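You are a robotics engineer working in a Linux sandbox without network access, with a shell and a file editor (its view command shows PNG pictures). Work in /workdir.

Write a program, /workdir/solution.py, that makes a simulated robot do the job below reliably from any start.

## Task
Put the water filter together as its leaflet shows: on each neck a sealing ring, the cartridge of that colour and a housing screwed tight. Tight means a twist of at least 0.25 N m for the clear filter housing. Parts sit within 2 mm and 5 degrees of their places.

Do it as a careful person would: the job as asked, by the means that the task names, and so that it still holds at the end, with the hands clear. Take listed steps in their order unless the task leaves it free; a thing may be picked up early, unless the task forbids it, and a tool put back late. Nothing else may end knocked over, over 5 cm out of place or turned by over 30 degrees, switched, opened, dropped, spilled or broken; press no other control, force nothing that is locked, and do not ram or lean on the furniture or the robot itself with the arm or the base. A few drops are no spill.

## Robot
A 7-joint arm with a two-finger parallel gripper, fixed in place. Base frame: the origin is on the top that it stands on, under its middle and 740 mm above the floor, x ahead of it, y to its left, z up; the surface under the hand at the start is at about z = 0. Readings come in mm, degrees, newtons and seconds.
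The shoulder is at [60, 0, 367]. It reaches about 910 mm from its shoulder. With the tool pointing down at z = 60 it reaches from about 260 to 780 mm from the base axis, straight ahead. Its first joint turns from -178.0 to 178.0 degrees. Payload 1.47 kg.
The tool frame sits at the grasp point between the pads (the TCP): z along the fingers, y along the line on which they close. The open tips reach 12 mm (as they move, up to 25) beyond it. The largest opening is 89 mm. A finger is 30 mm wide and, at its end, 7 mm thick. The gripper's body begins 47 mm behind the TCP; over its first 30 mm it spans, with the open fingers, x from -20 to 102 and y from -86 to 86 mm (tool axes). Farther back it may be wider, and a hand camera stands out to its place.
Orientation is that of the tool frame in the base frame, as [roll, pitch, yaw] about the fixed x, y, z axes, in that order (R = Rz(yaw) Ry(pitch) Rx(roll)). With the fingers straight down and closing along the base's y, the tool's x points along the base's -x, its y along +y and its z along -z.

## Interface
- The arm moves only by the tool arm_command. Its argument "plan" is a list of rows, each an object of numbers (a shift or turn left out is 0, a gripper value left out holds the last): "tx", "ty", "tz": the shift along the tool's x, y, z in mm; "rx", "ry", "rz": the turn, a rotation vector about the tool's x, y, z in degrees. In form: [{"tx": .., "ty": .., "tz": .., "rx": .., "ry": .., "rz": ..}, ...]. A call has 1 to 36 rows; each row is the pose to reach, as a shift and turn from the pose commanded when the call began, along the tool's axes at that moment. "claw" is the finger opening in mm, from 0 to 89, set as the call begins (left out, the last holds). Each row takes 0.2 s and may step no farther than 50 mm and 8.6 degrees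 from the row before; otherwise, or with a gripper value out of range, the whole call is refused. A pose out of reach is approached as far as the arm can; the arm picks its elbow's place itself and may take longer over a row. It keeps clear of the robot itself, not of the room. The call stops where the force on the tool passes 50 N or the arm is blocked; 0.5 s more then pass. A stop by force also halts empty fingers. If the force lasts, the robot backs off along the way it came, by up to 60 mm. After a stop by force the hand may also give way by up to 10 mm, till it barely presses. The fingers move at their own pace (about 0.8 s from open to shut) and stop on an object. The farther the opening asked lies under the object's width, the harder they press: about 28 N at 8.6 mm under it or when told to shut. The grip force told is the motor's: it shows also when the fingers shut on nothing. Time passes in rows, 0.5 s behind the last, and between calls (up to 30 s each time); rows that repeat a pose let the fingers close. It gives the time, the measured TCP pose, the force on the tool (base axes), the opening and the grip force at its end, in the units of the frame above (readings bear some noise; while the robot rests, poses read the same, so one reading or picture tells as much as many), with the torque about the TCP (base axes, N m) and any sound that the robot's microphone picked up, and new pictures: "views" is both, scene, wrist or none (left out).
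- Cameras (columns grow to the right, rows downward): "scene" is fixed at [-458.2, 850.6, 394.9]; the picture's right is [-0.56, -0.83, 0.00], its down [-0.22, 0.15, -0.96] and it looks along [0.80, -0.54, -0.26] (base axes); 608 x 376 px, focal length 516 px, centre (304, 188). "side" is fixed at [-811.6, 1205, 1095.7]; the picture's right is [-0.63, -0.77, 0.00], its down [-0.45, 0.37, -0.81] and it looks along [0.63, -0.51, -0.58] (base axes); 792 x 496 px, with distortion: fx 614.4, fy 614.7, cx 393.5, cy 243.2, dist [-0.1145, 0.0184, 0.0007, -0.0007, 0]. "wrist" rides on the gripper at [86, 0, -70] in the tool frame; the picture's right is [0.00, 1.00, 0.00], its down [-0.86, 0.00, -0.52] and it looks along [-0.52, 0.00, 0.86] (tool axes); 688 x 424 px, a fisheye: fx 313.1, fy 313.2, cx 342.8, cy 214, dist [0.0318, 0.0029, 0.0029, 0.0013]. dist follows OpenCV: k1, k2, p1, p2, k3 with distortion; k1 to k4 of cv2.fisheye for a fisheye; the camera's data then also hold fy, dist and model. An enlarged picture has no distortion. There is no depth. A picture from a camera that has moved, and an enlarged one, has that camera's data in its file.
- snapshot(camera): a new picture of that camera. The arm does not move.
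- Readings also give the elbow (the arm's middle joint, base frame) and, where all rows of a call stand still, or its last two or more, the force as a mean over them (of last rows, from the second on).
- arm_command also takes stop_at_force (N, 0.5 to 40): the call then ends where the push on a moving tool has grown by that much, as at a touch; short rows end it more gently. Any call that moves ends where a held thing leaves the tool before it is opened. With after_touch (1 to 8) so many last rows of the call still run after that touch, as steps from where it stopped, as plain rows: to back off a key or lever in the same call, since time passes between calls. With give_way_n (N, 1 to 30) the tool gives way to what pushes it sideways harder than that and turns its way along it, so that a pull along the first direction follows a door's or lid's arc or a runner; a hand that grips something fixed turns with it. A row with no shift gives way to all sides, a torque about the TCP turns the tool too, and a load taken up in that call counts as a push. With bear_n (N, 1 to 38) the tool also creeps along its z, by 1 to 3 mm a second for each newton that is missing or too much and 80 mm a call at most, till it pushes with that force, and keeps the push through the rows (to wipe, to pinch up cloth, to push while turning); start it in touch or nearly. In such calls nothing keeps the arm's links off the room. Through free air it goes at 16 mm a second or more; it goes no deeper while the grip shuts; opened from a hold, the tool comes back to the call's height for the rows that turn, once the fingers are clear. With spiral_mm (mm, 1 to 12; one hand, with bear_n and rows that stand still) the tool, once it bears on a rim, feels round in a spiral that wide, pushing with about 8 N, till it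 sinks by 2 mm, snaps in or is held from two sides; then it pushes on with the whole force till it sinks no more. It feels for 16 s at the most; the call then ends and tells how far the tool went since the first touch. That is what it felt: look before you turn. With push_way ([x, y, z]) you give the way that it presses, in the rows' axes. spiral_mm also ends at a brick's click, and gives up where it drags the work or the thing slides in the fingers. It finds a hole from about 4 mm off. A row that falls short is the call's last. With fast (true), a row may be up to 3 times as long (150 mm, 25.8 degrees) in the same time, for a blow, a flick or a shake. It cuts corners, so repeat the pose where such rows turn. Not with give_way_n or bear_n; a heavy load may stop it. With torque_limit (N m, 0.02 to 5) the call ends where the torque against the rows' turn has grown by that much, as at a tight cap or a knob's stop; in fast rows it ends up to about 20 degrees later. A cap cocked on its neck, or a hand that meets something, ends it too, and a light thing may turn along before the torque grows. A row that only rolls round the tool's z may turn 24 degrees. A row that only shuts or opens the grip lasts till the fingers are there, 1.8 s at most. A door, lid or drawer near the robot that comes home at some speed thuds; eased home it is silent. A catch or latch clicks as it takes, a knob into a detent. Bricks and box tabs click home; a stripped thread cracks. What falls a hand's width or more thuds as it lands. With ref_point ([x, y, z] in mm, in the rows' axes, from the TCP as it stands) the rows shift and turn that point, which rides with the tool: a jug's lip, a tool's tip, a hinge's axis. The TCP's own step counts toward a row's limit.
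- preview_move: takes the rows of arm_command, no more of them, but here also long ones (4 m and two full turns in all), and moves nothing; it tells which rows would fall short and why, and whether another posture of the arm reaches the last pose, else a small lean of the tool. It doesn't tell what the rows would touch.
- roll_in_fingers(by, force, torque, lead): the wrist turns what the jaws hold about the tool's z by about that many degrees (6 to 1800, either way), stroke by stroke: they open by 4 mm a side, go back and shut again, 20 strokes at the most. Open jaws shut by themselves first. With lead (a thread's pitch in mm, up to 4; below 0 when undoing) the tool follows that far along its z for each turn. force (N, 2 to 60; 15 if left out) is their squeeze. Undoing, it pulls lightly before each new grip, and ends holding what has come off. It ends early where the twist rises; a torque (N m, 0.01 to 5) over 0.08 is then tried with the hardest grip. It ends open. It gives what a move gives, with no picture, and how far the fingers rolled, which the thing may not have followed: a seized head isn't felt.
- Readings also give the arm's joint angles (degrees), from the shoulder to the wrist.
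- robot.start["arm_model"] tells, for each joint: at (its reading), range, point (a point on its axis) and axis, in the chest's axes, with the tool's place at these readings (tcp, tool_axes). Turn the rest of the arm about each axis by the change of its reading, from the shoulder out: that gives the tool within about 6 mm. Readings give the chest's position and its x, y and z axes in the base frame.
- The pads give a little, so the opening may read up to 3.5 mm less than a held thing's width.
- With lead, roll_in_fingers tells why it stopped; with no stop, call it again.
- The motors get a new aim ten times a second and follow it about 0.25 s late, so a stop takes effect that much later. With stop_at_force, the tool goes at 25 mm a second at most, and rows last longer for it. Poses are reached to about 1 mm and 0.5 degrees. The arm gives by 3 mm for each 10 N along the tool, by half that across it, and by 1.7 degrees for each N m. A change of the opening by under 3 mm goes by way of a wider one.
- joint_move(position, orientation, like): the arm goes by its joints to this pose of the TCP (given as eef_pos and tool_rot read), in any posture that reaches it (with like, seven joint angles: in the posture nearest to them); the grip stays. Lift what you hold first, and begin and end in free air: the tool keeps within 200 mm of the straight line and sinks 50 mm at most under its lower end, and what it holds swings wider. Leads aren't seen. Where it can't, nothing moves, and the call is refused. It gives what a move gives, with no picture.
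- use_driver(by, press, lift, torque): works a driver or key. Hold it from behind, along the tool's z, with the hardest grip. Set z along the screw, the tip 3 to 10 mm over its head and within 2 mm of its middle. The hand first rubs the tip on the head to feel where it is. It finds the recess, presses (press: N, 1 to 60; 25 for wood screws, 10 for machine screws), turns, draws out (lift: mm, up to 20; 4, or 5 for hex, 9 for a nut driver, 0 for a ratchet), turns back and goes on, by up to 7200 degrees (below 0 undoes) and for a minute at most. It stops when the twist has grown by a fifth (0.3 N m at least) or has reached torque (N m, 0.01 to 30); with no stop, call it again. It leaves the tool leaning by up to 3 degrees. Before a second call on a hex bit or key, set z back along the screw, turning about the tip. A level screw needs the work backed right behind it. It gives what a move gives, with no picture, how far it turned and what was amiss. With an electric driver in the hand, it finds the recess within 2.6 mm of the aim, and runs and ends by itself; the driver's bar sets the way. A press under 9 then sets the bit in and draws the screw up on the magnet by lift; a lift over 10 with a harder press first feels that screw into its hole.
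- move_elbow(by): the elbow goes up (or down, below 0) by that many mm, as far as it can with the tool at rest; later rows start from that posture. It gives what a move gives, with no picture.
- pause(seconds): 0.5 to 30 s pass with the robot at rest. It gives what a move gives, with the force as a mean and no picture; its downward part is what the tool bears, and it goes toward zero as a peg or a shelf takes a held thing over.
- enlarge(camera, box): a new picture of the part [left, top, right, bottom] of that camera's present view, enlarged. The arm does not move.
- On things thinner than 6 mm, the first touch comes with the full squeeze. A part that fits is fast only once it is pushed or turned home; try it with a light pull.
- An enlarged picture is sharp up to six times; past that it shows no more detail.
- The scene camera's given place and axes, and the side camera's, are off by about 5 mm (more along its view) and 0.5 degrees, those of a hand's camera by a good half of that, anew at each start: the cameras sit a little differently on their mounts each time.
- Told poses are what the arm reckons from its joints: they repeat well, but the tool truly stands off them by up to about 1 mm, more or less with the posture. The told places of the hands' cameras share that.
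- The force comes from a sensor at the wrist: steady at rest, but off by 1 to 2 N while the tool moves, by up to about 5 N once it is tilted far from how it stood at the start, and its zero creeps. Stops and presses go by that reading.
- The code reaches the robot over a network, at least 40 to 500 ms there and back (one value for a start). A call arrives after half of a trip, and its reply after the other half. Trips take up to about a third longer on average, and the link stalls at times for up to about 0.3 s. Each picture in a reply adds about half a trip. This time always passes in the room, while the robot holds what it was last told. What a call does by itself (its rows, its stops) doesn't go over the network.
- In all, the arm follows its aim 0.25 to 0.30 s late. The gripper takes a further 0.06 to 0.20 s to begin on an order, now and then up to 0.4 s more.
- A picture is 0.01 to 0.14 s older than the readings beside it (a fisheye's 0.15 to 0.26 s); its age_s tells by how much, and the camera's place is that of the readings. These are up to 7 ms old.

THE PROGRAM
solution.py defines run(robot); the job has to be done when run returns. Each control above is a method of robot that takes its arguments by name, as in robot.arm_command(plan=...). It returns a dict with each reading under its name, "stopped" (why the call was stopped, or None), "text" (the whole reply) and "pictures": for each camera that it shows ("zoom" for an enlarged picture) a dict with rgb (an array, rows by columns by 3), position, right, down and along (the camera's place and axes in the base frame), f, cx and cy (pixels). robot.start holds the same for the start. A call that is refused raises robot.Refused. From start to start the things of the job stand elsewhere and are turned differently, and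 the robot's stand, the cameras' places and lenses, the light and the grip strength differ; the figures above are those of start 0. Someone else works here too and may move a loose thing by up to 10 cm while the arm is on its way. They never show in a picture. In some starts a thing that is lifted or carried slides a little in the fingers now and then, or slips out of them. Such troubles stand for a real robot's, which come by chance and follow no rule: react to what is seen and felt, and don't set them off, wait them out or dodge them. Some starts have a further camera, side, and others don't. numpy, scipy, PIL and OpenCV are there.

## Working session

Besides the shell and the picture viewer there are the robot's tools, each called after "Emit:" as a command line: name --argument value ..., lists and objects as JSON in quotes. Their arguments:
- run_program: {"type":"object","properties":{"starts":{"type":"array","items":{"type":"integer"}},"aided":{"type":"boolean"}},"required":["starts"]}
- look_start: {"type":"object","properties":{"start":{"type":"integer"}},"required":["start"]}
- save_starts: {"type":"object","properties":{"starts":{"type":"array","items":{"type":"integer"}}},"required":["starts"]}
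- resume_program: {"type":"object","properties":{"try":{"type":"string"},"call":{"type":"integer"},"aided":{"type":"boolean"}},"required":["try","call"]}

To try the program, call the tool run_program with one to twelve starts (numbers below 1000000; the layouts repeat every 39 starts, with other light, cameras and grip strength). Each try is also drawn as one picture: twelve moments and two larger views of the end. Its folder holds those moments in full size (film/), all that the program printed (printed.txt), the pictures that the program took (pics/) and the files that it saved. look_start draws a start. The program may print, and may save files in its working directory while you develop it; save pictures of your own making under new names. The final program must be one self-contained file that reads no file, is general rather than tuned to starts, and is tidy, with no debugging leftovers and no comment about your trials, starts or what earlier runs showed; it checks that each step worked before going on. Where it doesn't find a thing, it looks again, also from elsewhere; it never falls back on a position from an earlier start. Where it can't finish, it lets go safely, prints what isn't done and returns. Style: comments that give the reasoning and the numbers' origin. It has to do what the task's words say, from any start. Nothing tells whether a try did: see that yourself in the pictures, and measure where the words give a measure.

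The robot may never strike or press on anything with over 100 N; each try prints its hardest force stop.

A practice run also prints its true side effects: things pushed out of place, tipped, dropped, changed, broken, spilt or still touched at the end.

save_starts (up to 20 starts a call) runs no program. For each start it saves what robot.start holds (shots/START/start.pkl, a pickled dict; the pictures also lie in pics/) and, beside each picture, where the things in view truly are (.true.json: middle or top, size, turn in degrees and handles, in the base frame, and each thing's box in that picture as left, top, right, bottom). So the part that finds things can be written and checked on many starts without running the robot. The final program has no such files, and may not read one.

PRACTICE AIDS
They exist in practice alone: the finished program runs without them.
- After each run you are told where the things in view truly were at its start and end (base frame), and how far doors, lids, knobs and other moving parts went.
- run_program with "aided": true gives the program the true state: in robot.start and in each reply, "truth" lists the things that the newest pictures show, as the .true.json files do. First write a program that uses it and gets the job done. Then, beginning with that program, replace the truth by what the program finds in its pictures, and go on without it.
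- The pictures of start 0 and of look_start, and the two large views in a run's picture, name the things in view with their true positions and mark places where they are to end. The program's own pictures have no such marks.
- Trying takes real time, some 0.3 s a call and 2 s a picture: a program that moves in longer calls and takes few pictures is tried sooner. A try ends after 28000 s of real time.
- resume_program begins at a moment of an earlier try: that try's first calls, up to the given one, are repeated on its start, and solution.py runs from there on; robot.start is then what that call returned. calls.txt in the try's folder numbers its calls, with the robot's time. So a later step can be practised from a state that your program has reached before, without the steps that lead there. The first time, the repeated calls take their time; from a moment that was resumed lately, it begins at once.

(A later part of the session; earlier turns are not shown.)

```bash
cd /workdir; grep -v "pic \|travel\|fit_part\|fit_base\|REFUSED\|joint_move" runs/038_start142/log.txt | cut -c1-220 | sed -n 1,260p
```

```text
   0     0    0 >survey ()
  34    36   75  find_leaflet  -> P[ 385.5 -266.1    0. ]/y-132.4/l0
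  34    36   75  find_napkin  -> ([643.6 294.6   0. ], 124.94)
  34    36   76  find_base  -> P[282.7 -27.6   0. ]/y-134.1/l0
  49    59  112  fit_mount  -> (P[ 3.4  0.3 -4.5]/y0.3/l0, P[281.7 -28.3  -0.1]/y-135.2/l0, 0.98)
  49    59  112  read_labels  -> (white, black, orange)
  49    59  117  find_parts  -> ((ring@[467.1  71.1  21. ]/[ 2. -2. 57.], 0.87), (ring@[399.9 138.5  20.4]/[-0. -2. 57.], 0.81), (ring@[534.    3.9  21.4]/[-2.  4. 57.], 0.67))
  49    59  122  find_parts  -> ((housing@[711.2   3.   24.4]/[ 41. -40.  -5.], 0.82), (housing@[492.1 -69.8  62.2]/[-2. -0. 57.], 0.73), (housing@[440.8 249.4  60.2]/[ 0.  2. 57.], 0.68))
  49    59  124  find_parts  -> ((white@[ 105.6 -312.    56.9]/[-1. -2. 57.], 0.74))
  49    59  126  find_parts  -> ((black@[  96.7 -241.8   55.8]/[ 0. -2. 57.], 0.77))
  49    59  127  find_parts  -> ((orange@[ 378.5 -158.    49.3]/[-1. -4. 57.], 0.75))
  49    59  127 >fit (ring, 0)
  49    59  127  >examine (ring@[399.9 138.5  20.4]/[-0. -2. 57.])
  55    74  147   measure_part (ring@[398.9 137.7  21.7]/[ 0.  0. 57.], 1.00)
  55    74  147  >take (ring@[398.9 137.7  21.7]/[ 0.  0. 57.])
  56    77  148   claw (24.00) -> None | P[393.1 141.  145.3]/y-22.7/l0 w24.0 F [-0.3 -0.4  0.3] J [ 56.   1. -33. 151.   2.  28.  44.] None
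  61    85  160   feel (P[384.  122.6  43.9]/y-45.0/l0) -> True | P[384.7 122.9  45.4]/y-45.0/l0 w24.0 F [-0.5 -0.7  0.8] J [ 45.  23. -16. 150.  39.  10.  37.] stopped in row 19: the force on the tool changed by as much
  63    87  168   claw (0.00) -> None | P[384.6 122.9  45.4]/y-45.0/l0 w10.8 F [-0.1 -0.4  0.2] J [ 45.  23. -16. 150.  39.  10.  37.] None
  63    87  168  take  -> True
  63    87  168  >place (0)
  65    94  181   >align (0, 76.00)
  66    94  185    held ring@[  0.  -21.3  23. ]/[  0.   0. -57.] => ring@[  0.5 -22.   22.8]/[  1.   0. -57.]
  69    98  193   feel (P[358.   46.2  76.8]/y134.7/l1) -> True | P[357.6  46.5  81.7]/y134.9/l1 w10.8 F [-0.6 -0.6  0.5] J [  -1.    7.    9.  162.    0.   11. -127.] stopped in row 11: the force on the tool changed by 
  71   102  201   feel (P[358.   46.2  76.8]/y134.7/l1) -> True | P[359.   46.   81.7]/y134.4/l1 w10.8 F [ 0.1 -0.4  0.5] J [  -1.    7.    8.  162.   -0.   10. -126.] stopped in row 7: the force on the tool changed by a
  73   105  207   feel (P[358.   46.2  76.8]/y134.7/l1) -> True | P[357.2  45.9  81.4]/y134.9/l1 w10.8 F [ 0.  -0.5  0.8] J [   0.    7.    8.  162.   -2.   11. -125.] stopped in row 7: the force on the tool changed by a
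  73   105  207   >release ()
  74   106  210    claw (24.00) -> None | P[357.4  46.   81.5]/y134.9/l1 w24.0 F [-0.2 -0.3  0.5] J [  -1.    7.    8.  162.   -1.   11. -126.] None
  76   108  212   release  -> ring@[341.   30.9  58.6]/[ 0.  0. 57.]
  76   108  212  place  -> ring@[341.   30.9  58.6]/[ 0.  0. 57.]
  76   108  212  >sits_home (ring@[341.   30.9  58.6]/[ 0.  0. 57.], 0)
  77   108  215  sits_home  -> True
  77   108  215 >fit (ring, 1)
  77   108  215  >examine (ring@[467.1  71.1  21. ]/[ 2. -2. 57.])
  83   116  227   measure_part (ring@[465.9  70.3  22. ]/[ 0.  0. 57.], 1.00)
  83   116  228  >take (ring@[465.9  70.3  22. ]/[ 0.  0. 57.])
  88   125  239   feel (P[451.4  54.7  44.1]/y-45.0/l0) -> True | P[451.4  54.4  45.3]/y-45.0/l0 w24.0 F [ 0.  -0.3  0.5] J [  7.  25.   1. 143.  -1.  12.  54.] stopped in row 19: the force on the tool changed by as much
  90   127  244   claw (0.00) -> None | P[451.4  54.4  45.4]/y-45.0/l0 w11.2 F [-0.1 -0.4  0.6] J [  7.  25.   1. 143.  -1.  12.  54.] None
  90   127  244  take  -> True
  90   127  244  >place (1)
 100   145  287   >align (1, 76.00)
 101   145  292    held ring@[  0.  -21.3  23. ]/[  0.   0. -57.] => ring@[ -3.9 -21.   16.8]/[  8.  -0. -57.]
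 104   151  301   feel (P[290.6  -9.5  71.1]/y149.6/l8) -> True | P[291.2  -9.6  87.7]/y149.5/l8 w5.2 F [-0.1 -0.3  0.5] J [  46.   38.  -64.  148. -120.  -42.  -41.] stopped in row 4: the force on the tool changed by as
 106   153  308   feel (P[290.6  -9.5  71.1]/y149.6/l8) -> True | P[291.7 -10.   85.5]/y149.6/l8 w5.2 F [ 0.7 -0.3  1.7] J [  44.   38.  -64.  147. -119.  -42.  -42.] stopped in row 2: the force on the tool changed by as
 108   155  315   feel (P[290.6  -9.5  71.1]/y149.6/l8) -> True | P[291.   -9.4  85.2]/y149.5/l8 w5.2 F [ 0.6 -1.4  3.2] J [  45.   38.  -64.  148. -120.  -41.  -41.] stopped in row 2: the force on the tool changed by as
 109   156  318   >align (1, 76.00)
 110   156  321    held ring@[ -3.9 -21.   16.8]/[  8.  -0. -57.] => ring@[ -3.1 -21.2  15.1]/[ 10.  -0. -56.]
 113   159  327   feel (P[291.4  -9.5  69.2]/y149.5/l10) -> True | P[291.6  -9.8  84.8]/y149.5/l10 w5.2 F [-0.3 -0.7  1.2] J [  43.   39.  -63.  146. -120.  -43.  -41.] stopped in row 4: the force on the tool changed by 
 114   160  330  !place Trouble('the ring does not go onto its neck')
 114   160  330 !fit Trouble('the ring does not go onto its neck')
 114   160  330 >let_go ()
 114   160  330  >set_down ()
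 117   165  341   held ring@[ -3.1 -21.2  15.1]/[ 10.  -0. -56.] => ring@[ -1.8 -21.2  14.8]/[  9.  -0. -57.]
 120   168  347   feel (P[289.4 286.4  16.5]/y-150.0/l0) -> True | P[289.5 286.3  31.6]/y-149.9/l0 w5.2 F [-0.2 -0.3  0.4] J [  82.   48.  -43.  122. -120.  -35.  -35.] stopped in row 5: the force on the tool changed by 
 120   168  347   >release ()
 121   169  350    claw (24.00) -> None | P[289.5 286.3  31.6]/y-149.9/l0 w24.0 F [-0.2 -0.3  0.5] J [  82.   48.  -43.  122. -120.  -35.  -35.] None
 123   171  352   release  -> ring@[301.7 268.7  16.9]/[-7. -5. 57.]
 123   171  352  set_down  -> ring@[301.7 268.7  16.9]/[-7. -5. 57.]
 123   171  352 >survey ()
 132   184  367  claw (89.00) -> None | P[453.3 257.3 314.7]/y33.0/l20 w88.8 F [ 0.  -0.6  0.4] J [ 33. -11.   0. 138.   0.  33.   0.] None
 158   209  417  find_leaflet  -> P[ 386.4 -268.7    0. ]/y-132.9/l0
 158   209  417  find_napkin  -> ([649.2 292.3   0. ], 126.51)
 158   209  418  find_base  -> P[283.9 -27.7   0. ]/y-134.6/l0
 173   232  455  find_parts  -> ((ring@[343.9  33.9  40.6]/[-6. -3. 57.], 0.70), (ring@[312.5 273.3   0.2]/[  0.   0. -57.], 0.57), (ring@[533.6   3.9  21.1]/[  0.   0. -57.], 0.55))
 173   232  456  find_parts  -> ((housing@[711.9   3.   23.8]/[ 42. -39.  -6.], 0.78), (housing@[440.9 249.3  59.1]/[ 0.  3. 57.], 0.76), (housing@[492.4 -70.5  64.3]/[ 0. -2. 57.], 0.68))
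 173   232  457  find_parts  -> ((white@[ 104.8 -311.8   55.1]/[-1. -2. 57.], 0.78))
 173   232  458  find_parts  -> ((black@[  96.5 -241.5   56.2]/[ 1. -2. 57.], 0.82))
 173   232  458  find_parts  -> ((orange@[ 379.2 -157.3   51.2]/[ 0. -2. 57.], 0.78))
 204   279  543  find_parts  -> ((ring@[312.6 272.7   1.6]/[ 1. -2. 57.], 0.62), (ring@[533.2   3.3  20.8]/[  0.   0. -57.], 0.62), (ring@[597.6 331.4   0.3]/[13.  1. 56.], 0.47))
 204   279  546  find_parts  -> ((housing@[709.8   3.7  23.6]/[ 41. -40.  -5.], 0.81), (housing@[492.5 -70.8  62.8]/[ 1. -1. 57.], 0.74), (housing@[440.3 249.   60.5]/[-1.  1. 57.], 0.72))
 204   279  547  find_parts  -> ((white@[ 104.1 -311.9   55.1]/[-1. -1. 57.], 0.71))
 204   279  547  find_parts  -> ((black@[  96.1 -241.5   53.4]/[ 0. -1. 57.], 0.68))
 204   279  548  find_parts  -> ((orange@[ 379.3 -156.8   52.7]/[ 1. -2. 57.], 0.76))
 204   279  548 >fit (ring, 1)
 204   279  548  >examine (ring@[533.2   3.3  20.8]/[  0.   0. -57.])
 215   303  579   measure_part (ring@[533.1   3.2  21.8]/[ -0.   0. -57.], 1.00)
 215   303  580  >take (ring@[533.1   3.2  21.8]/[ 0. -0. 57.])
 216   305  581   claw (24.00) -> None | P[527.5  -2.3 145.7]/y45.2/l0 w23.6 F [-0.1 -0.3  0.3] J [-13.  17.  13. 129.  -7.  34. -40.] None
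 221   315  596   feel (P[548.1  17.8  43.9]/y135.0/l0) -> True | P[548.6  17.4  45.2]/y135.0/l0 w23.6 F [-0.7 -0.5  0.6] J [ -17.   37.   18.  122.  -25.   25. -115.] stopped in row 19: the force on the tool changed by 
 223   318  603   claw (0.00) -> None | P[548.7  17.5  45.2]/y135.0/l0 w11.2 F [-0.2 -0.1  0.3] J [ -17.   37.   18.  122.  -25.   25. -115.] None
 223   318  603  take  -> True
 223   318  603  >place (1)
 230   332  638   >align (1, 76.00)
 231   332  641    held ring@[  0.  -21.3  23. ]/[  0.   0. -57.] => ring@[ -0.4 -21.8  23.1]/[  1.   0. -57.]
 234   336  648   feel (P[303.1 -27.8  77.1]/y89.6/l1) -> True | P[303.5 -28.4  81.5]/y89.6/l1 w11.2 F [ 0.2 -0.5  0.7] J [-114.   58.   80.  165.  -90.   56.  -41.] stopped in row 11: the force on the tool changed by as
 236   340  655   feel (P[303.1 -27.8  77.1]/y89.6/l1) -> True | P[303.  -27.6  81.3]/y89.6/l1 w11.2 F [-0.3 -0.2  0.3] J [-114.   58.   81.  166.  -90.   56.  -40.] stopped in row 7: the force on the tool changed by as 
 236   340  655   >release ()
 237   341  657    claw (24.00) -> None | P[302.9 -27.5  81.2]/y89.6/l1 w24.0 F [-0.2 -0.4  0.4] J [-114.   58.   81.  166.  -90.   56.  -40.] None
 239   343  659   release  -> ring@[281.4 -27.7  58. ]/[-0.  0. 57.]
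 239   343  659  place  -> ring@[281.4 -27.7  58. ]/[-0.  0. 57.]
 239   343  659  >sits_home (ring@[281.4 -27.7  58. ]/[-0.  0. 57.], 1)
 240   343  663  sits_home  -> True
 240   343  663 >fit (ring, 2)
 240   343  663  >examine (ring@[312.6 272.7   1.6]/[ 1. -2. 57.])
 252   361  686   measure_part (ring@[311.5 271.3   2.2]/[ 0.  0. 57.], 1.00)
 252   361  686  >take (ring@[311.5 271.3   2.2]/[ 0.  0. 57.])
 257   371  697   feel (P[326.5 286.1  24.1]/y-45.0/l0) -> True | P[327.3 286.3  25.2]/y-45.0/l0 w24.0 F [-0.6 -0.8  1.6] J [ 49.  29.  -1. 143.   4.   9.  89.] stopped in row 19: the force on the tool changed by as much
 259   373  699   claw (0.00) -> None | P[327.4 286.4  25.2]/y-45.0/l0 w11.2 F [-0.1 -0.4  0.5] J [ 49.  29.  -1. 143.   4.   9.  89.] None
 259   373  699  take  -> True
 259   373  699  >place (2)
 263   385  724  !place Trouble('the ring slipped out of the fingers')
 263   385  724 !fit Trouble('the ring slipped out of the fingers')
 263   385  724 >let_go ()
 265   385  726  STOP stopped in row 1: the held thing left the tool; the commanded pose is now the measured one
 265   386  726 >survey ()
 268   392  733  claw (89.00) -> None | P[455.8 257.  314.5]/y32.9/l20 w88.8 F [-0.1 -0.5  0.4] J [-14. -15.  46. 137.  19.  35. -14.] None
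 290   413  775  find_leaflet  -> P[ 385.2 -270.8    0. ]/y-132.9/l0
 290   413  776  find_napkin  -> ([648.3 293.3   0. ], 126.18)
 290   413  776  find_base  -> P[283.7 -27.7   0. ]/y-134.7/l0
 299   434  806  find_parts  -> ((ring@[536.6 145.1  12.5]/[ 1. -3. 57.], 0.75), (ring@[343.7  33.7  40.3]/[-5. -3. 57.], 0.72), (ring@[283.8 -27.6  41.1]/[-4. -2. 57.], 0.57))
 299   434  808  find_parts  -> ((housing@[711.6   3.4  25.7]/[ 41. -39.  -4.], 0.82), (housing@[493.  -70.8  62.6]/[-1. -2. 57.], 0.74), (housing@[440.7 250.5  59.8]/[-1.  3. 57.], 0.69))
 299   434  809  find_parts  -> ((white@[ 105.1 -312.    56.3]/[ 0. -2. 57.], 0.81))
 299   434  809  find_parts  -> ((black@[  96.5 -242.1   55.8]/[ 1. -2. 57.], 0.78))
 299   434  810  find_parts  -> ((orange@[ 379.3 -157.5   52.3]/[-0. -2. 57.], 0.80))
 299   434  810 >fit (ring, 2)
 299   434  810  >examine (ring@[536.6 145.1  12.5]/[ 1. -3. 57.])
 305   449  825   measure_part (ring@[535.2 144.1  13.7]/[ 0.  0. 57.], 1.00)
 305   449  825  >take (ring@[535.2 144.1  13.7]/[ 0.  0. 57.])
 306   451  827   claw (24.00) -> None | P[533.8 139.1 137.3]/y62.0/l0 w24.4 F [-0.1 -0.4  0.7] J [-28.  31.  46. 121. -34.  41. -22.] None
 311   463  842   feel (P[520.6 128.8  36. ]/y-45.0/l0) -> True | P[520.6 128.9  37.4]/y-44.9/l0 w24.4 F [-0.5 -0.5  0.9] J [ -5.  37.  18. 124. -28.  23.  81.] stopped in row 19: the force on the tool changed by as much
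 313   465  847   claw (0.00) -> None | P[520.7 129.   37.5]/y-44.9/l0 w11.2 F [-0.3 -0.1  0.8] J [ -5.  37.  18. 124. -28.  23.  80.] None
 313   465  847  take  -> True
 313   465  847  >place (2)
 319   482  891  !place Trouble('the ring slipped out of the fingers')
 319   482  891 !fit Trouble('the ring slipped out of the fingers')
 319   482  891 >let_go ()
 321   484  894 >survey ()
 329   494  905  claw (89.00) -> None | P[446.7 -95.7 293.4]/y-13.9/l10 w88.8 F [ 0.  -0.6  0.4] J [-14.  -4.   0. 125.   0.  68.  -0.] None
 387   557  993  find_leaflet  -> P[ 383.6 -272.2    0. ]/y-132.8/l0
 387   557  994  find_napkin  -> ([648.4 292.9   0. ], 126.26)
 387   557  995  find_base  -> P[283.3 -27.5   0. ]/y-135.1/l0
 396   576 1020  find_parts  -> ((ring@[660.2 108.8  10.2]/[-13. -13. -54.], 0.69), (ring@[342.6  33.8  39.9]/[-3. -6. 57.], 0.64), (ring@[596.3 324.8   7.1]/[10.  9. 56.], 0.56))
 396   576 1022  find_parts  -> ((housing@[746.5  38.   25.7]/[ 39. -42.  -4.], 0.83), (housing@[492.8 -70.4  61.7]/[ 2.  1. 57.], 0.76), (housing@[440.6 249.   60.4]/[ 0.  2. 57.], 0.68))
 396   576 1023  find_parts  -> ((white@[ 104.5 -312.    54.8]/[-2. -2. 57.], 0.73))
 396   576 1024  find_parts  -> ((black@[  96.6 -241.7   55. ]/[ 1. -2. 57.], 0.71))
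 396   576 1024  find_parts  -> ((orange@[ 379.5 -156.3   52.6]/[ 1.  0. 57.], 0.79))
 396   576 1024 >fit (ring, 2)
 396   576 1024  >examine (ring@[660.2 108.8  10.2]/[-13. -13. -54.])
 402   593 1041   measure_part (ring@[659.7 107.9  11. ]/[-14. -13. -54.], 0.99)
 402   593 1042  >take (ring@[659.7 107.9  11. ]/[14. 13. 54.])
 403   596 1043   claw (24.00) -> None | P[656.  102.7 135.4]/y55.1/l0 w24.4 F [-0.2 -0.4  0.7] J [-20.  46.  37.  92. -33.  52. -26.] None
 408   606 1055   feel (P[650.8  98.7  39. ]/y134.9/l19) -> False | P[651.8  98.9  39.2]/y134.8/l20 w24.4 F [0.3 0.4 1.7] J [  -8.   70.   38.   65.  -47.   77. -101.] None
 409   607 1058   claw (0.00) -> None | P[651.1  99.   39.6]/y134.8/l19 w11.2 F [0.4 0.3 1.7] J [  -9.   70.   38.   65.  -47.   77. -101.] None
 409   607 1058  take  -> True
 409   607 1058  >place (2)
 415   623 1093  !place Trouble('the ring slipped out of the fingers')
 415   623 1093 !fit Trouble('the ring slipped out of the fingers')
 415   623 1093 >let_go ()
 417   625 1095 >survey ()
 426   637 1106  claw (89.00) -> None | P[446.  -95.4 293.6]/y-13.6/l10 w88.8 F [ 0.  -0.4  0.6] J [-11.  -4.  -3. 125.  -0.  68.   0.] None
 484   699 1195  find_leaflet  -> P[ 383.6 -271.7    0. ]/y-132.8/l0
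 484   699 1195  find_napkin  -> ([642.6 292.6   0. ], 127.30)
 484   699 1196  find_base  -> P[283.2 -27.5   0. ]/y-134.9/l0
 493   719 1224  find_parts  -> ((ring@[ 495.3 -150.6   18.8]/[-23.  12.  51.], 0.59), (ring@[568.7 266.   30.8]/[ 43. -37.  -9.], 0.39), (ring@[663.1 359.1  -7.2]/[ 0. -6. 57.], 0.36))
 493   719 1226  find_parts  -> ((housing@[747.   38.7  24.7]/[ 39. -42.  -3.], 0.83), (housing@[492.6 -71.2  62.6]/[ 1. -0. 57.], 0.77), (housing@[439.8 249.3  61.6]/[-1.  1. 57.], 0.67))
 493   719 1227  find_parts  -> ((white@[ 104.4 -312.9   55.5]/[-1. -1. 57.], 0.76))
 493   719 1228  find_parts  -> ((black@[  96.1 -241.9   53.4]/[-0. -1. 57.], 0.70))
 493   719 1229  find_parts  -> ((orange@[ 379.2 -156.9   51.7]/[ 1.  0. 57.], 0.80))
 493   719 1229 >fit (ring, 2)
 493   719 1229  >examine (ring@[ 495.3 -150.6   18.8]/[-23.  12.  51.])
 499   738 1248   measure_part (ring@[ 491.5 -147.2   20.4]/[ 32. -25. -40.], 1.00)
 499   738 1249  >take (ring@[ 491.5 -147.2   20.4]/[-32.  25.  40.])
 500   742 1252   claw (24.00) -> None | P[ 494.3 -143.5  143.4]/y-78.9/l0 w24.4 F [-0.5 -0.2  0.6] J [ 32.  24. -49. 130.  31.  38.  39.] None
 500   742 1252  take  -> False
 500   742 1252  >take (ring@[ 491.5 -147.2   20.4]/[-32.  25.  40.])
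 500   742 1252  take  -> False
 500   742 1252  >take (ring@[ 491.5 -147.2   20.4]/[-32.  25.  40.])
 500   742 1252  take  -> False
 500   742 1252  >take (ring@[ 491.5 -147.2   20.4]/[-32.  25.  40.])
 500   742 1252  take  -> False
 500   742 1252 !fit Trouble('there is no way to grip the ring')
 500   742 1252 >let_go ()
 502   744 1254 >survey ()
 505   749 1259  claw (89.00) -> None | P[446.1 -95.5 293.9]/y-14.0/l10 w88.8 F [-0.4 -0.2  0.4] J [ 42.  -6. -54. 125.  -5.  69.   4.] None
 564   815 1368  find_leaflet  -> P[ 383.6 -271.4    0. ]/y-132.8/l0
 564   815 1368  find_napkin  -> ([637.2 287.8   0. ], 131.22)
 564   815 1369  find_base  -> P[283.  -27.4   0. ]/y-134.8/l0
 573   833 1401  find_parts  -> ((ring@[ 493.9 -149.4   20.9]/[-27.  20.  46.], 0.56), (ring@[575.1 255.   18.2]/[-3. 42. 39.], 0.48))
 573   833 1403  find_parts  -> ((housing@[747.2  38.3  25.6]/[ 39. -42.  -4.], 0.82), (housing@[492.1 -70.1  61. ]/[ 1.  2. 57.], 0.78), (housing@[439.9 250.   58.5]/[-0.  2. 57.], 0.67))
 573   833 1404  find_parts  -> ((white@[ 104.  -311.9   54.3]/[-1.  0. 57.], 0.73))
 573   833 1404  find_parts  -> ((black@[  96.5 -242.6   55.2]/[-1. -2. 57.], 0.68))
 573   833 1405  find_parts  -> ((orange@[ 379.4 -156.9   51.8]/[ 1. -1. 57.], 0.80))
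 573   833 1405 >fit (ring, 2)
 573   833 1405  >examine (ring@[ 493.9 -149.4   20.9]/[-27.  20.  46.])
 579   849 1421   measure_part (ring@[ 491.4 -147.    20.2]/[-32.  25.  40.], 1.00)
 579   849 1421  >take (ring@[ 491.4 -147.    20.2]/[-32.  25.  40.])
 580   852 1423   claw (24.00) -> None | P[ 487.2 -152.3  145.8]/y25.9/l0 w23.6 F [-0.6  0.   0.2] J [-32.  15.  12. 132.  -6.  33. -41.] None
 580   852 1423  take  -> False
 580   852 1423  >take (ring@[ 491.4 -147.    20.2]/[-32.  25.  40.])
 580   852 1423  take  -> False
 580   852 1423  >take (ring@[ 491.4 -147.    20.2]/[-32.  25.  40.])
 580   852 1423  take  -> False
 580   852 1423  >take (ring@[ 491.4 -147.    20.2]/[-32.  25.  40.])
 580   852 1423  take  -> False
 580   852 1423 !fit Trouble('there is no way to grip the ring')
 580   852 1423 >let_go ()
 582   854 1426 >survey ()
 585   859 1431  claw (89.00) -> None | P[367.4 -76.3 315. ]/y-13.7/l5 w88.8 F [-0.4  0.   0.2] J [-32. -36.  16. 151.  11.  59. -10.] None
 642   921 1546  find_leaflet  -> P[ 384.3 -271.6    0. ]/y-132.9/l0
 642   921 1546  find_napkin  -> ([642.7 292.6   0. ], 127.48)
 642   921 1547  find_base  -> P[282.9 -27.4   0. ]/y-135.0/l0
 651   940 1585  find_parts  -> ((ring@[ 494.9 -149.5   19.3]/[ 25. -17. -49.], 0.56), (ring@[569.9 263.7  30.8]/[ 41. -40.  -2.], 0.37), (ring@[664.2 358.3  -7.1]/[-1. -8. 57.], 0.36))
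 651   940 1588  find_parts  -> ((housing@[746.2  38.3  25.3]/[ 39. -42.  -4.], 0.83), (housing@[491.7 -69.8  61.2]/[ 2.  1. 57.], 0.77), (housing@[440.2 248.3  61.8]/[-1. -1. 57.], 0.68))
 651   940 1588  find_parts  -> ((white@[ 104.9 -312.3   56. ]/[-1. -2. 57.], 0.72))
 651   940 1589  find_parts  -> ((black@[  95.9 -242.1   53.3]/[-1. -2. 57.], 0.70))
 651   940 1590  find_parts  -> ((orange@[ 379.  -157.3   52.1]/[ 1. -1. 57.], 0.78))
 651   940 1590 >fit (ring, 2)
 651   940 1590  >examine (ring@[ 494.9 -149.5   19.3]/[ 25. -17. -49.])
 657   958 1619   measure_part (ring@[ 491.3 -147.1   20.2]/[-32.  25.  40.], 0.99)
 657   958 1619  >take (ring@[ 491.3 -147.1   20.2]/[-32.  25.  40.])
 658   961 1622   claw (24.00) -> None | P[ 488.1 -152.3  143.8]/y25.9/l0 w24.4 F [-0.1  0.2  0.3] J [-32.  16.  12. 132.  -6.  33. -41.] None
 658   961 1622  take  -> False
 658   961 1622  >take (ring@[ 491.3 -147.1   20.2]/[-32.  25.  40.])
 658   961 1622  take  -> False
 658   961 1622  >take (ring@[ 491.3 -147.1   20.2]/[-32.  25.  40.])
 658   961 1622  take  -> False
 658   961 1622  >take (ring@[ 491.3 -147.1   20.2]/[-32.  25.  40.])
 658   961 1622  take  -> False
 658   961 1622 !fit Trouble('there is no way to grip the ring')
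 658   961 1622 >let_go ()
 660   963 1625 >survey ()
 663   968 1632  claw (89.00) -> None | P[367.5 -76.5 314.1]/y-13.7/l5 w88.8 F [-0.1 -0.1  0.4] J [-32. -36.  16. 151.  11.  59. -10.] None
 720  1030 1752  find_leaflet  -> P[ 384.3 -271.9    0. ]/y-132.8/l0
 720  1030 1752  find_napkin  -> ([642.6 292.6   0. ], 127.27)
 720  1030 1754  find_base  -> P[282.9 -27.6   0. ]/y-135.0/l0
 729  1048 1779  find_parts  -> ((ring@[ 496.6 -150.5   16. ]/[ 16.  -8. -54.], 0.58), (ring@[569.7 262.7  31.1]/[ 43. -38.  -1.], 0.36))
 729  1048 1781  find_parts  -> ((housing@[746.7  38.6  25.9]/[ 39. -42.  -2.], 0.83), (housing@[492.1 -70.   60.1]/[ 2.  1. 57.], 0.76), (housing@[439.5 248.2  60. ]/[-2.  1. 57.], 0.67))
 729  1048 1782  find_parts  -> ((white@[ 104.5 -312.    55.1]/[-3. -2. 57.], 0.73))
 729  1048 1782  find_parts  -> ((black@[  96.7 -241.9   53.4]/[ 0. -1. 57.], 0.71))
 729  1048 1783  find_parts  -> ((orange@[ 379.7 -156.9   52.9]/[ 1. -2. 57.], 0.77))
 729  1048 1783 >fit (ring, 2)
 729  1048 1783  >examine (ring@[ 496.6 -150.5   16. ]/[ 16.  -8. -54.])
 735  1063 1802   measure_part (ring@[ 491.5 -147.2   20.3]/[ 32. -25. -40.], 0.99)
 735  1063 1802  >take (ring@[ 491.5 -147.2   20.3]/[-32.  25.  40.])
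 736  1066 1805   claw (24.00) -> None | P[ 489.2 -152.3  140.2]/y10.8/l0 w23.6 F [ 0.  -0.2  0.2] J [-31.  16.  12. 132.  -6.  33. -26.] None
 736  1066 1805  take  -> False
 736  1066 1805  >take (ring@[ 491.5 -147.2   20.3]/[-32.  25.  40.])
 736  1066 1805  take  -> False
 736  1066 1805  >take (ring@[ 491.5 -147.2   20.3]/[-32.  25.  40.])
 736  1066 1805  take  -> False
 736  1066 1805  >take (ring@[ 491.5 -147.2   20.3]/[-32.  25.  40.])
 736  1066 1805  take  -> False
 736  1066 1805 !fit Trouble('there is no way to grip the ring')
 736  1066 1805 >let_go ()
 738  1068 1807 >survey ()
 741  1072 1812  claw (89.00) -> None | P[368.  -76.4 314.6]/y-13.7/l5 w88.8 F [-0.3 -0.4  0.4] J [-29. -35.  13. 151.   9.  59.  -8.] None
 798  1134 1915  find_leaflet  -> P[ 384.3 -271.8    0. ]/y-132.9/l0
 798  1134 1915  find_napkin  -> ([642.7 292.5   0. ], 127.22)
 798  1134 1916  find_base  -> P[282.8 -27.7   0. ]/y-134.8/l0
 807  1153 1940  find_parts  -> ((ring@[ 496.9 -150.3   15.5]/[ 16.  -9. -54.], 0.55), (ring@[570.  263.5  30.8]/[ 38. -43.  -0.], 0.37))
 807  1153 1942  find_parts  -> ((housing@[745.9  38.3  26.4]/[ 38. -42.  -4.], 0.82), (housing@[491.7 -69.9  62. ]/[ 1.  1. 57.], 0.77), (housing@[439.9 248.1  61.3]/[-0. -1. 57.], 0.67))
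 807  1153 1942  find_parts  -> ((white@[ 104.3 -312.7   52.5]/[-2. -0. 57.], 0.74))
 807  1153 1943  find_parts  -> ((black@[  96.6 -242.    51.5]/[ 1. -2. 57.], 0.69))
 807  1153 1943  find_parts  -> ((orange@[ 379.2 -157.6   51.9]/[ 2. -2. 57.], 0.77))
 807  1153 1943 >fit (ring, 2)
 807  1153 1943  >examine (ring@[ 496.9 -150.3   15.5]/[ 16.  -9. -54.])
 813  1170 1963   measure_part (ring@[ 491.4 -147.1   20.4]/[ 32. -25. -40.], 0.99)
 813  1170 1963  >take (ring@[ 491.4 -147.1   20.4]/[-32.  25.  40.])
 814  1174 1966   claw (24.00) -> None | P[ 497.6 -142.7  139.6]/y-93.7/l0 w23.6 F [-0.6 -0.1  0.3] J [ 31.  25. -48. 129.  32.  38.  53.] None
 814  1174 1966  take  -> False
 814  1174 1966  >take (ring@[ 491.4 -147.1   20.4]/[-32.  25.  40.])
```

View /workdir/runs/038_start142/film.png

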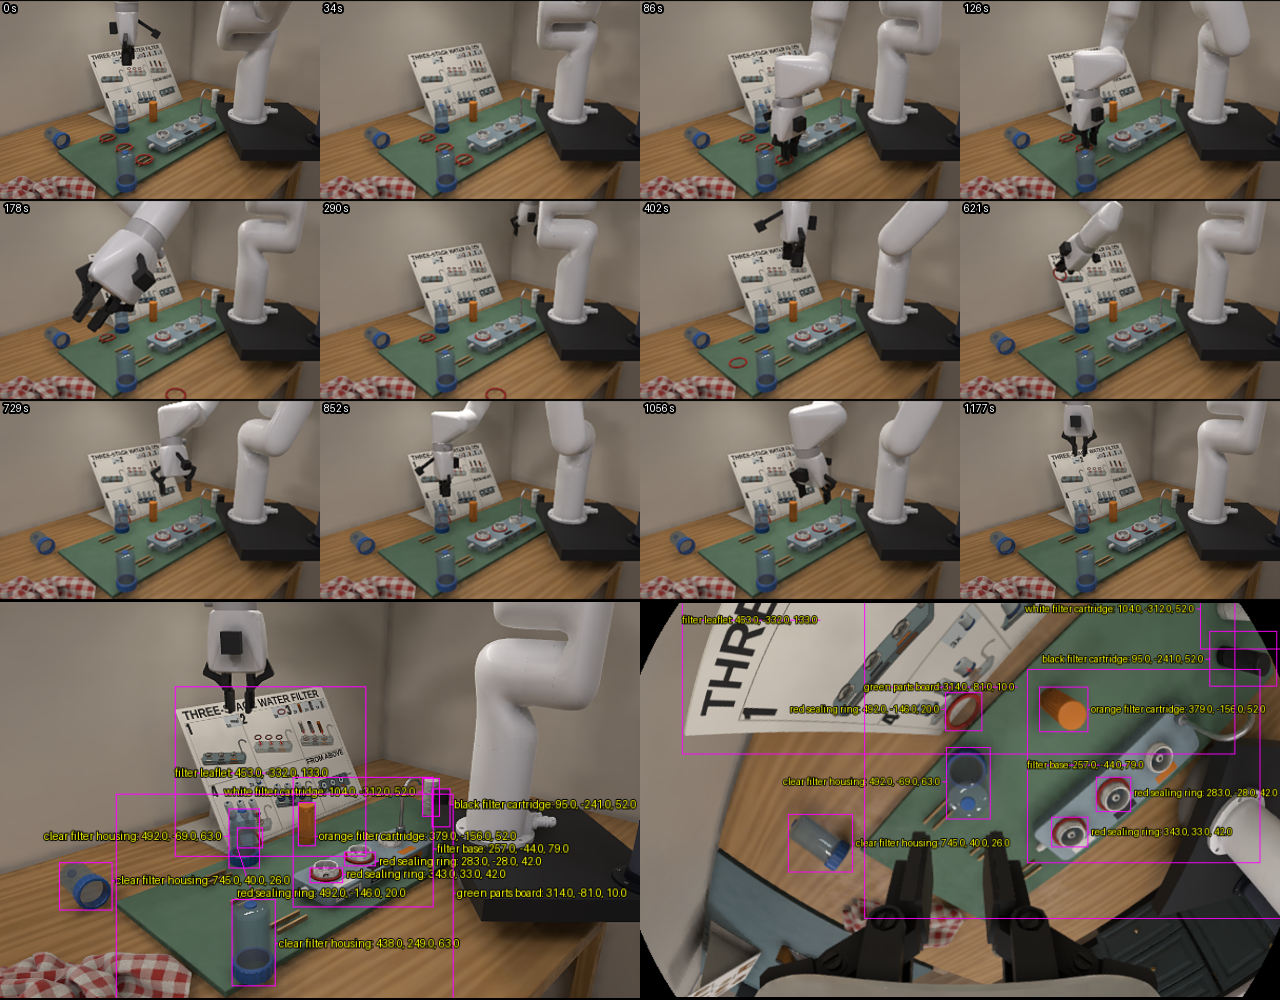

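```bash
cd /workdir && cat t_dbg.py; for r in runs/03[2-8]_start*; do [ -f $r/log.txt ] && grep -B4 "!place Trouble('the .* slipped\|!set_down Trouble('the .* slipped\|!take Trouble('the .* slipped" $r/log.txt | grep -v "!travel" | cut -c1-170 | sed "s|^|${r#runs/} |"; done | head -120
```

```text
import sys; sys.argv=sys.argv[:1]
from t_plan import *
def setup(s,j,held=None,w=24):
    st=pickle.load(open(f'shots/{s}/start.pkl','rb')); R=Fake(st); job=Sim(R); R.job=job; job.pics=job.sets=job.blind=job.detours=0
    base,leaf,nap,parts=layout(s,job,np.random.default_rng(0),0); room=job.room
    room.base,room.leaflet,room.napkin=base,leaf,nap; room.unknown_height=-np.inf; room.loose=parts
    R.j=np.array(j,float); R.cmd=R.K.chain(R.j)[2]; R.w=w; job.reply=R.reply(); job.aim=R.cmd; return job
if __name__=='__main__':
  for j in ([-38,-45,-79,169,-69,48,142],[58,-35,-98,165,-77,36,-8]):
    job=setup(21,j); K=job.kinematics; print(job.aim.p,job.link_gap(job.joints),K.leverage(job.joints))
    jj=job.joints
    for P in straight(job.aim,raised(job.aim,300),20):
        jj=K.solve(P,jj)
        if jj is None: print('none'); break
        print(P.p,jj,round(K.leverage(jj)),round(job.link_gap(jj)),round(job.gap(P)),K.chain(jj)[0][3])
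def load(run,call,j,w=44):
    s=int(run.split('start')[1])%39; job=setup(s,j,w=w)
    def ob(o):
        if isinstance(o, tuple) and isinstance(o[0], str): return Pose(o[1], o[2]) if o[0] == 'P' else Part(o[1], ob(o[2]))
        if isinstance(o, list): return [ob(x) for x in o]
        return o
    state,room=pickle.load(open('runs/%s/state_%03d.pkl'%(run,call),'rb'))
    for k,v in room.items(): setattr(job.room,k,ob(v))
    job.labels=state['labels']; return job
034_start41   69   112  180   joint_move [401.4 -59.2 221.6] [  54.   39.  -95.  141. -111.  -62.  -35.] [0. 5. 0.] None None None
034_start41   70   114  183   joint_move [255.4 -53.4 340.8] [  76.   54. -133.  142. -143.  -83.  -32.] [ 7.  4. -1.] None None None
034_start41   72   116  188   STOP stopped in row 11: the held thing left the tool; the commanded pose is now the measured one
034_start41   72   119  188  !place Trouble('the ring slipped out of the fingers')
034_start55  229   385  587  take  -> True
034_start55  229   385  587  >place (0)
034_start55  231   394  606   joint_move [ 413.4 -383.6  505. ] [-28. -21. -23. 128.  34.  32.  48.] [6. 1. 8.] None None the held thing left the tool; the commanded pose is now the 
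034_start55  231   396  606  !place Trouble('the white cartridge slipped out of the fingers')
034_start70  144   227  363  take  -> True
034_start70  144   227  363  >place (0)
034_start70  146   227  367   STOP stopped in row 11: the held thing left the tool; the commanded pose is now the measured one
034_start70  146   230  367  !place Trouble('the white cartridge slipped out of the fingers')
034_start70 --
034_start70  247   396  554  take  -> True
034_start70  247   396  554  >place (0)
034_start70  249   396  559   STOP stopped in row 13: the held thing left the tool; the commanded pose is now the measured one
034_start70  249   400  559  !place Trouble('the white cartridge slipped out of the fingers')
034_start70 --
034_start70  332   521  705  take  -> True
034_start70  332   521  705  >place (1)
034_start70  334   521  716   STOP stopped in row 31: the held thing left the tool; the commanded pose is now the measured one
034_start70  334   528  716  !place Trouble('the black cartridge slipped out of the fingers')
037_start80  155   268  562   REFUSED joint_move it found no way there; nothing moved [-149.   35.  113.  156.  133.  -46.  121.] [ 183. -175.  183.]
037_start80  158   272  568   joint_move [ 231.1 -493.1  368.3] [-127.  -14.   70.  141.   72.  -12.   95.] [ 4.  5. -8.] None None None
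037_start80  159   273  569   joint_move [ 231.  -492.9  367.5] [-127.  -14.   70.  141.   72.  -12.   95.] [ 5.  2. -4.] None None the held thing left the tool; the commanded pose i
037_start80  159   274  569  !place Trouble('the ring slipped out of the fingers')
037_start94   66    98  204   joint_move [491.1 201.1 271.7] [ 30.   3. -26. 139. -96. -24. -17.] [-9. 10. -1.] None None None
037_start94   67   100  207   joint_move [383.3  37.6 155.3] [  49.   17.  -67.  147. -117.  -35.    6.] [-6.  3.  0.] None None None
037_start94   68   101  211   joint_move [310.1 -37.8 153.8] [  65.   22.  -96.  154. -126.  -37.   14.] [-1. -1. -1.] None None the held thing left the tool; the commanded pose is n
037_start94   68   103  211  !place Trouble('the ring slipped out of the fingers')
038_start123  307   483  927   claw (0.00) -> None | P[ 171.9 -541.4   70.7]/y-108.5/l0 w31.6 F [0.2 0.  0.5] J [-44.  48. -38. 105.  42.  42.   3.] None
038_start123  307   483  927  take  -> True
038_start123  307   483  927  >place (1)
038_start123  309   495  952  !place Trouble('the black cartridge slipped out of the fingers')
038_start131  243   381  753  take  -> True
038_start131  243   381  753  >place (1)
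038_start131  245   381  762   STOP stopped in row 19: the held thing left the tool; the commanded pose is now the measured one
038_start131  245   386  762  !place Trouble('the black cartridge slipped out of the fingers')
038_start142  259   373  699  >place (2)
038_start142  262   381  720   joint_move [426.8 284.3 204. ] [ 22.   3.  14. 141.  37.  23.  53.] [-1. -1.  1.] None None None
038_start142  263   382  724   joint_move [502.7 134.2 168.8] [-37.  17.  62. 143.  76.  -7.  10.] [0. 2. 1.] None None None
038_start142  263   385  724  !place Trouble('the ring slipped out of the fingers')
038_start142 --
038_start142  317   476  885   joint_move [652.2 183.8 380.1] [ 27.   5. -12. 126. -20.  -0.  62.] [0. 8. 2.] None None None
038_start142  318   477  888   joint_move [608.4  51.8 247.6] [ 40.  14. -45. 137. -53. -16.  48.] [ 0. -1.  0.] None None None
038_start142  319   480  891   joint_move [589.   30.4 230. ] [ 25.  14. -35. 134. -78. -16.  61.] [ 7. 18.  6.] None None the held thing left the tool; the commanded pose is now the 
038_start142  319   482  891  !place Trouble('the ring slipped out of the fingers')
038_start142 --
038_start142  413   617 1086   joint_move [624.  -47.2 503.3] [  53.  -13.  -39.  128. -107.   58. -108.] [ 6.  3. 10.] None None None
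038_start142  414   619 1090   joint_move [ 557.8 -112.   246.7] [  54.    6.  -63.  138. -114.   21. -112.] [5. 6. 0.] None None None
038_start142  415   621 1093   joint_move [ 365.7 -159.7  152.4] [  57.   25.  -90.  148. -124.  -17. -111.] [10. -6.  3.] None None the held thing left the tool; the commanded pose i
038_start142  415   623 1093  !place Trouble('the ring slipped out of the fingers')
038_start143  473   717 1224  take  -> True
038_start143  473   717 1224  >place (2)
038_start143  475   717 1246   STOP stopped in row 6: the held thing left the tool; the commanded pose is now the measured one
038_start143  475   728 1246  !place Trouble('the orange cartridge slipped out of the fingers')
```

```bash
cd /workdir && grep -n "forearm" -B28 -A6 runs/038_start143/log.txt | grep -v "pic " | cut -c1-230 | head -80; ls runs/038_start142 runs/038_start143 | head -60
```

```text
961- 819  1496 2761   travel  -> P[308.6 269.3  94.7]/y90.0/l54 | P[308.4 269.2  94.8]/y89.9/l54 w47.1 F [ 0.7  0.7 -0.5] J [-55.  66.  55. 164. -12. -16. -94.] None
963- 820  1496 2763   fit_part  -> (housing@[308.4 274.7  70.7]/[-0. -1. 57.], 0.05)
964- 820  1496 2763   fit_part  -> (housing@[308.  280.4  70.6]/[-1. -8. 57.], 0.44)
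965- 820  1496 2763   fit_part  -> (housing@[308.3 275.3  72.4]/[-0.  8. 57.], 0.15)
966- 820  1496 2763   fit_part  -> (housing@[308.5 284.9  73.6]/[ -0. -21.  53.], 0.06)
967- 820  1496 2763   fit_part  -> (housing@[308.4 271.6  73.5]/[-0. 19. 54.], 0.07)
968- 820  1496 2764   fit_part  -> (housing@[308.4 279.3  66. ]/[-0.  4. 57.], 0.11)
969- 820  1496 2764   fit_part  -> (housing@[309.2 278.8  74.6]/[-4. -7. 57.], 0.24)
970- 820  1496 2764   fit_part  -> (housing@[308.5 279.1  67. ]/[ 0. 12. 56.], 0.13)
971- 820  1496 2764   fit_part  -> (housing@[308.5 293.6  61.4]/[ -0. -21.  53.], 0.14)
972- 820  1496 2764   fit_part  -> (housing@[308.5 275.9  68.3]/[ 0. 16. 55.], 0.10)
973- 820  1496 2764   fit_part  -> (housing@[308.5 268.7  75. ]/[-0. -1. 57.], 0.07)
974- 820  1496 2764   fit_part  -> (housing@[308.3 266.2  74.7]/[-0. -6. 57.], 0.21)
975- 820  1496 2764   fit_part  -> (housing@[308.3 267.4  76.3]/[-0.  5. 57.], 0.07)
976- 820  1496 2764   fit_part  -> (housing@[308.5 271.1  79.2]/[ -0. -28.  50.], 0.03)
977- 820  1496 2764   fit_part  -> (housing@[308.4 262.2  78.1]/[-0. 22. 53.], 0.07)
978- 820  1496 2764   fit_part  -> (housing@[308.5 289.6  61.9]/[-0.  1. 57.], 0.03)
979- 820  1496 2764   fit_part  -> (housing@[307.7 297.4  57.4]/[  0. -16.  55.], 0.30)
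980- 820  1496 2764   fit_part  -> (housing@[308.5 282.9  63.2]/[-0.  9. 57.], 0.12)
981- 820  1496 2765   fit_part  -> (housing@[308.  294.2  59.7]/[  1. -21.  53.], 0.18)
982- 820  1496 2765   fit_part  -> (housing@[308.6 283.6  65.5]/[ 0. 19. 54.], 0.10)
983- 820  1496 2765  !set_down Trouble('the housing has shifted in the fingers')
984- 821  1501 2770  feel (P[308.5 269.2  69.9]/y90.0/l54) -> False | P[308.7 270.   69.9]/y89.9/l54 w47.1 F [ 0.5  0.5 -0.5] J [-52.  70.  50. 161. -14. -18. -97.] None
985- 821  1501 2770  >release ()
986- 822  1502 2771   claw (62.00) -> None | P[308.7 269.9  69.9]/y89.9/l54 w61.6 F [0.5 0.6 0.2] J [-52.  70.  50. 161. -14. -18. -97.] None
987- 824  1504 2774  release  -> housing@[308.7 277.   46.1]/[ 0.  0. 57.]
988- 824  1504 2774 >survey ()
989: 826  1504 2779  STOP stopped in row 1: the arm was blocked (forearm on something outside); the commanded pose is now the measured one
990: 826  1508 2779  !travel Trouble('the arm did not arrive: stopped in row 1: the arm was blocked (forearm on something outside); the commanded pose is now the measured one')
991: 826  1508 2779 !survey Trouble('the arm did not arrive: stopped in row 1: the arm was blocked (forearm on something outside); the commanded pose is now the measured one')
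992- 826  1508 2779 >let_go ()
993- 828  1510 2781 >survey ()
994- 831  1513 2787  joint_move [309.4 232.4 166.4] [-72.  54.  84. 155. -35.  34. -50.] [-5.  5.  4.] None None None
995- 832  1516 2788  joint_move [297.4 363.6 197.2] [-34.  32.  83. 139. -23.  35. -42.] [-6.  6.  2.] None None None
996- 833  1517 2789  joint_move [105.6 537.7 321.6] [  3.   9.  83. 123. -11.  36. -34.] [-8.  5.  2.] None None None
997- 834  1519 2792  joint_move [334.4 442.  292.7] [ 18.   7.  41. 120.  -6.  46. -17.] [-4.  3. -1.] None None None
runs/038_start142:
calls.txt
film
film.png
log.txt
pics
printed.txt
solution.py
state_049.pkl
state_077.pkl
state_204.pkl
state_240.pkl
state_299.pkl
state_396.pkl
state_493.pkl
state_573.pkl
state_651.pkl
state_729.pkl
state_807.pkl

runs/038_start143:
calls.txt
film
film.png
log.txt
pics
printed.txt
solution.py
state_047.pkl
state_120.pkl
state_150.pkl
state_235.pkl
state_297.pkl
state_340.pkl
state_375.pkl
state_408.pkl
state_516.pkl
state_624.pkl
state_708.pkl
state_790.pkl
state_904.pkl
```

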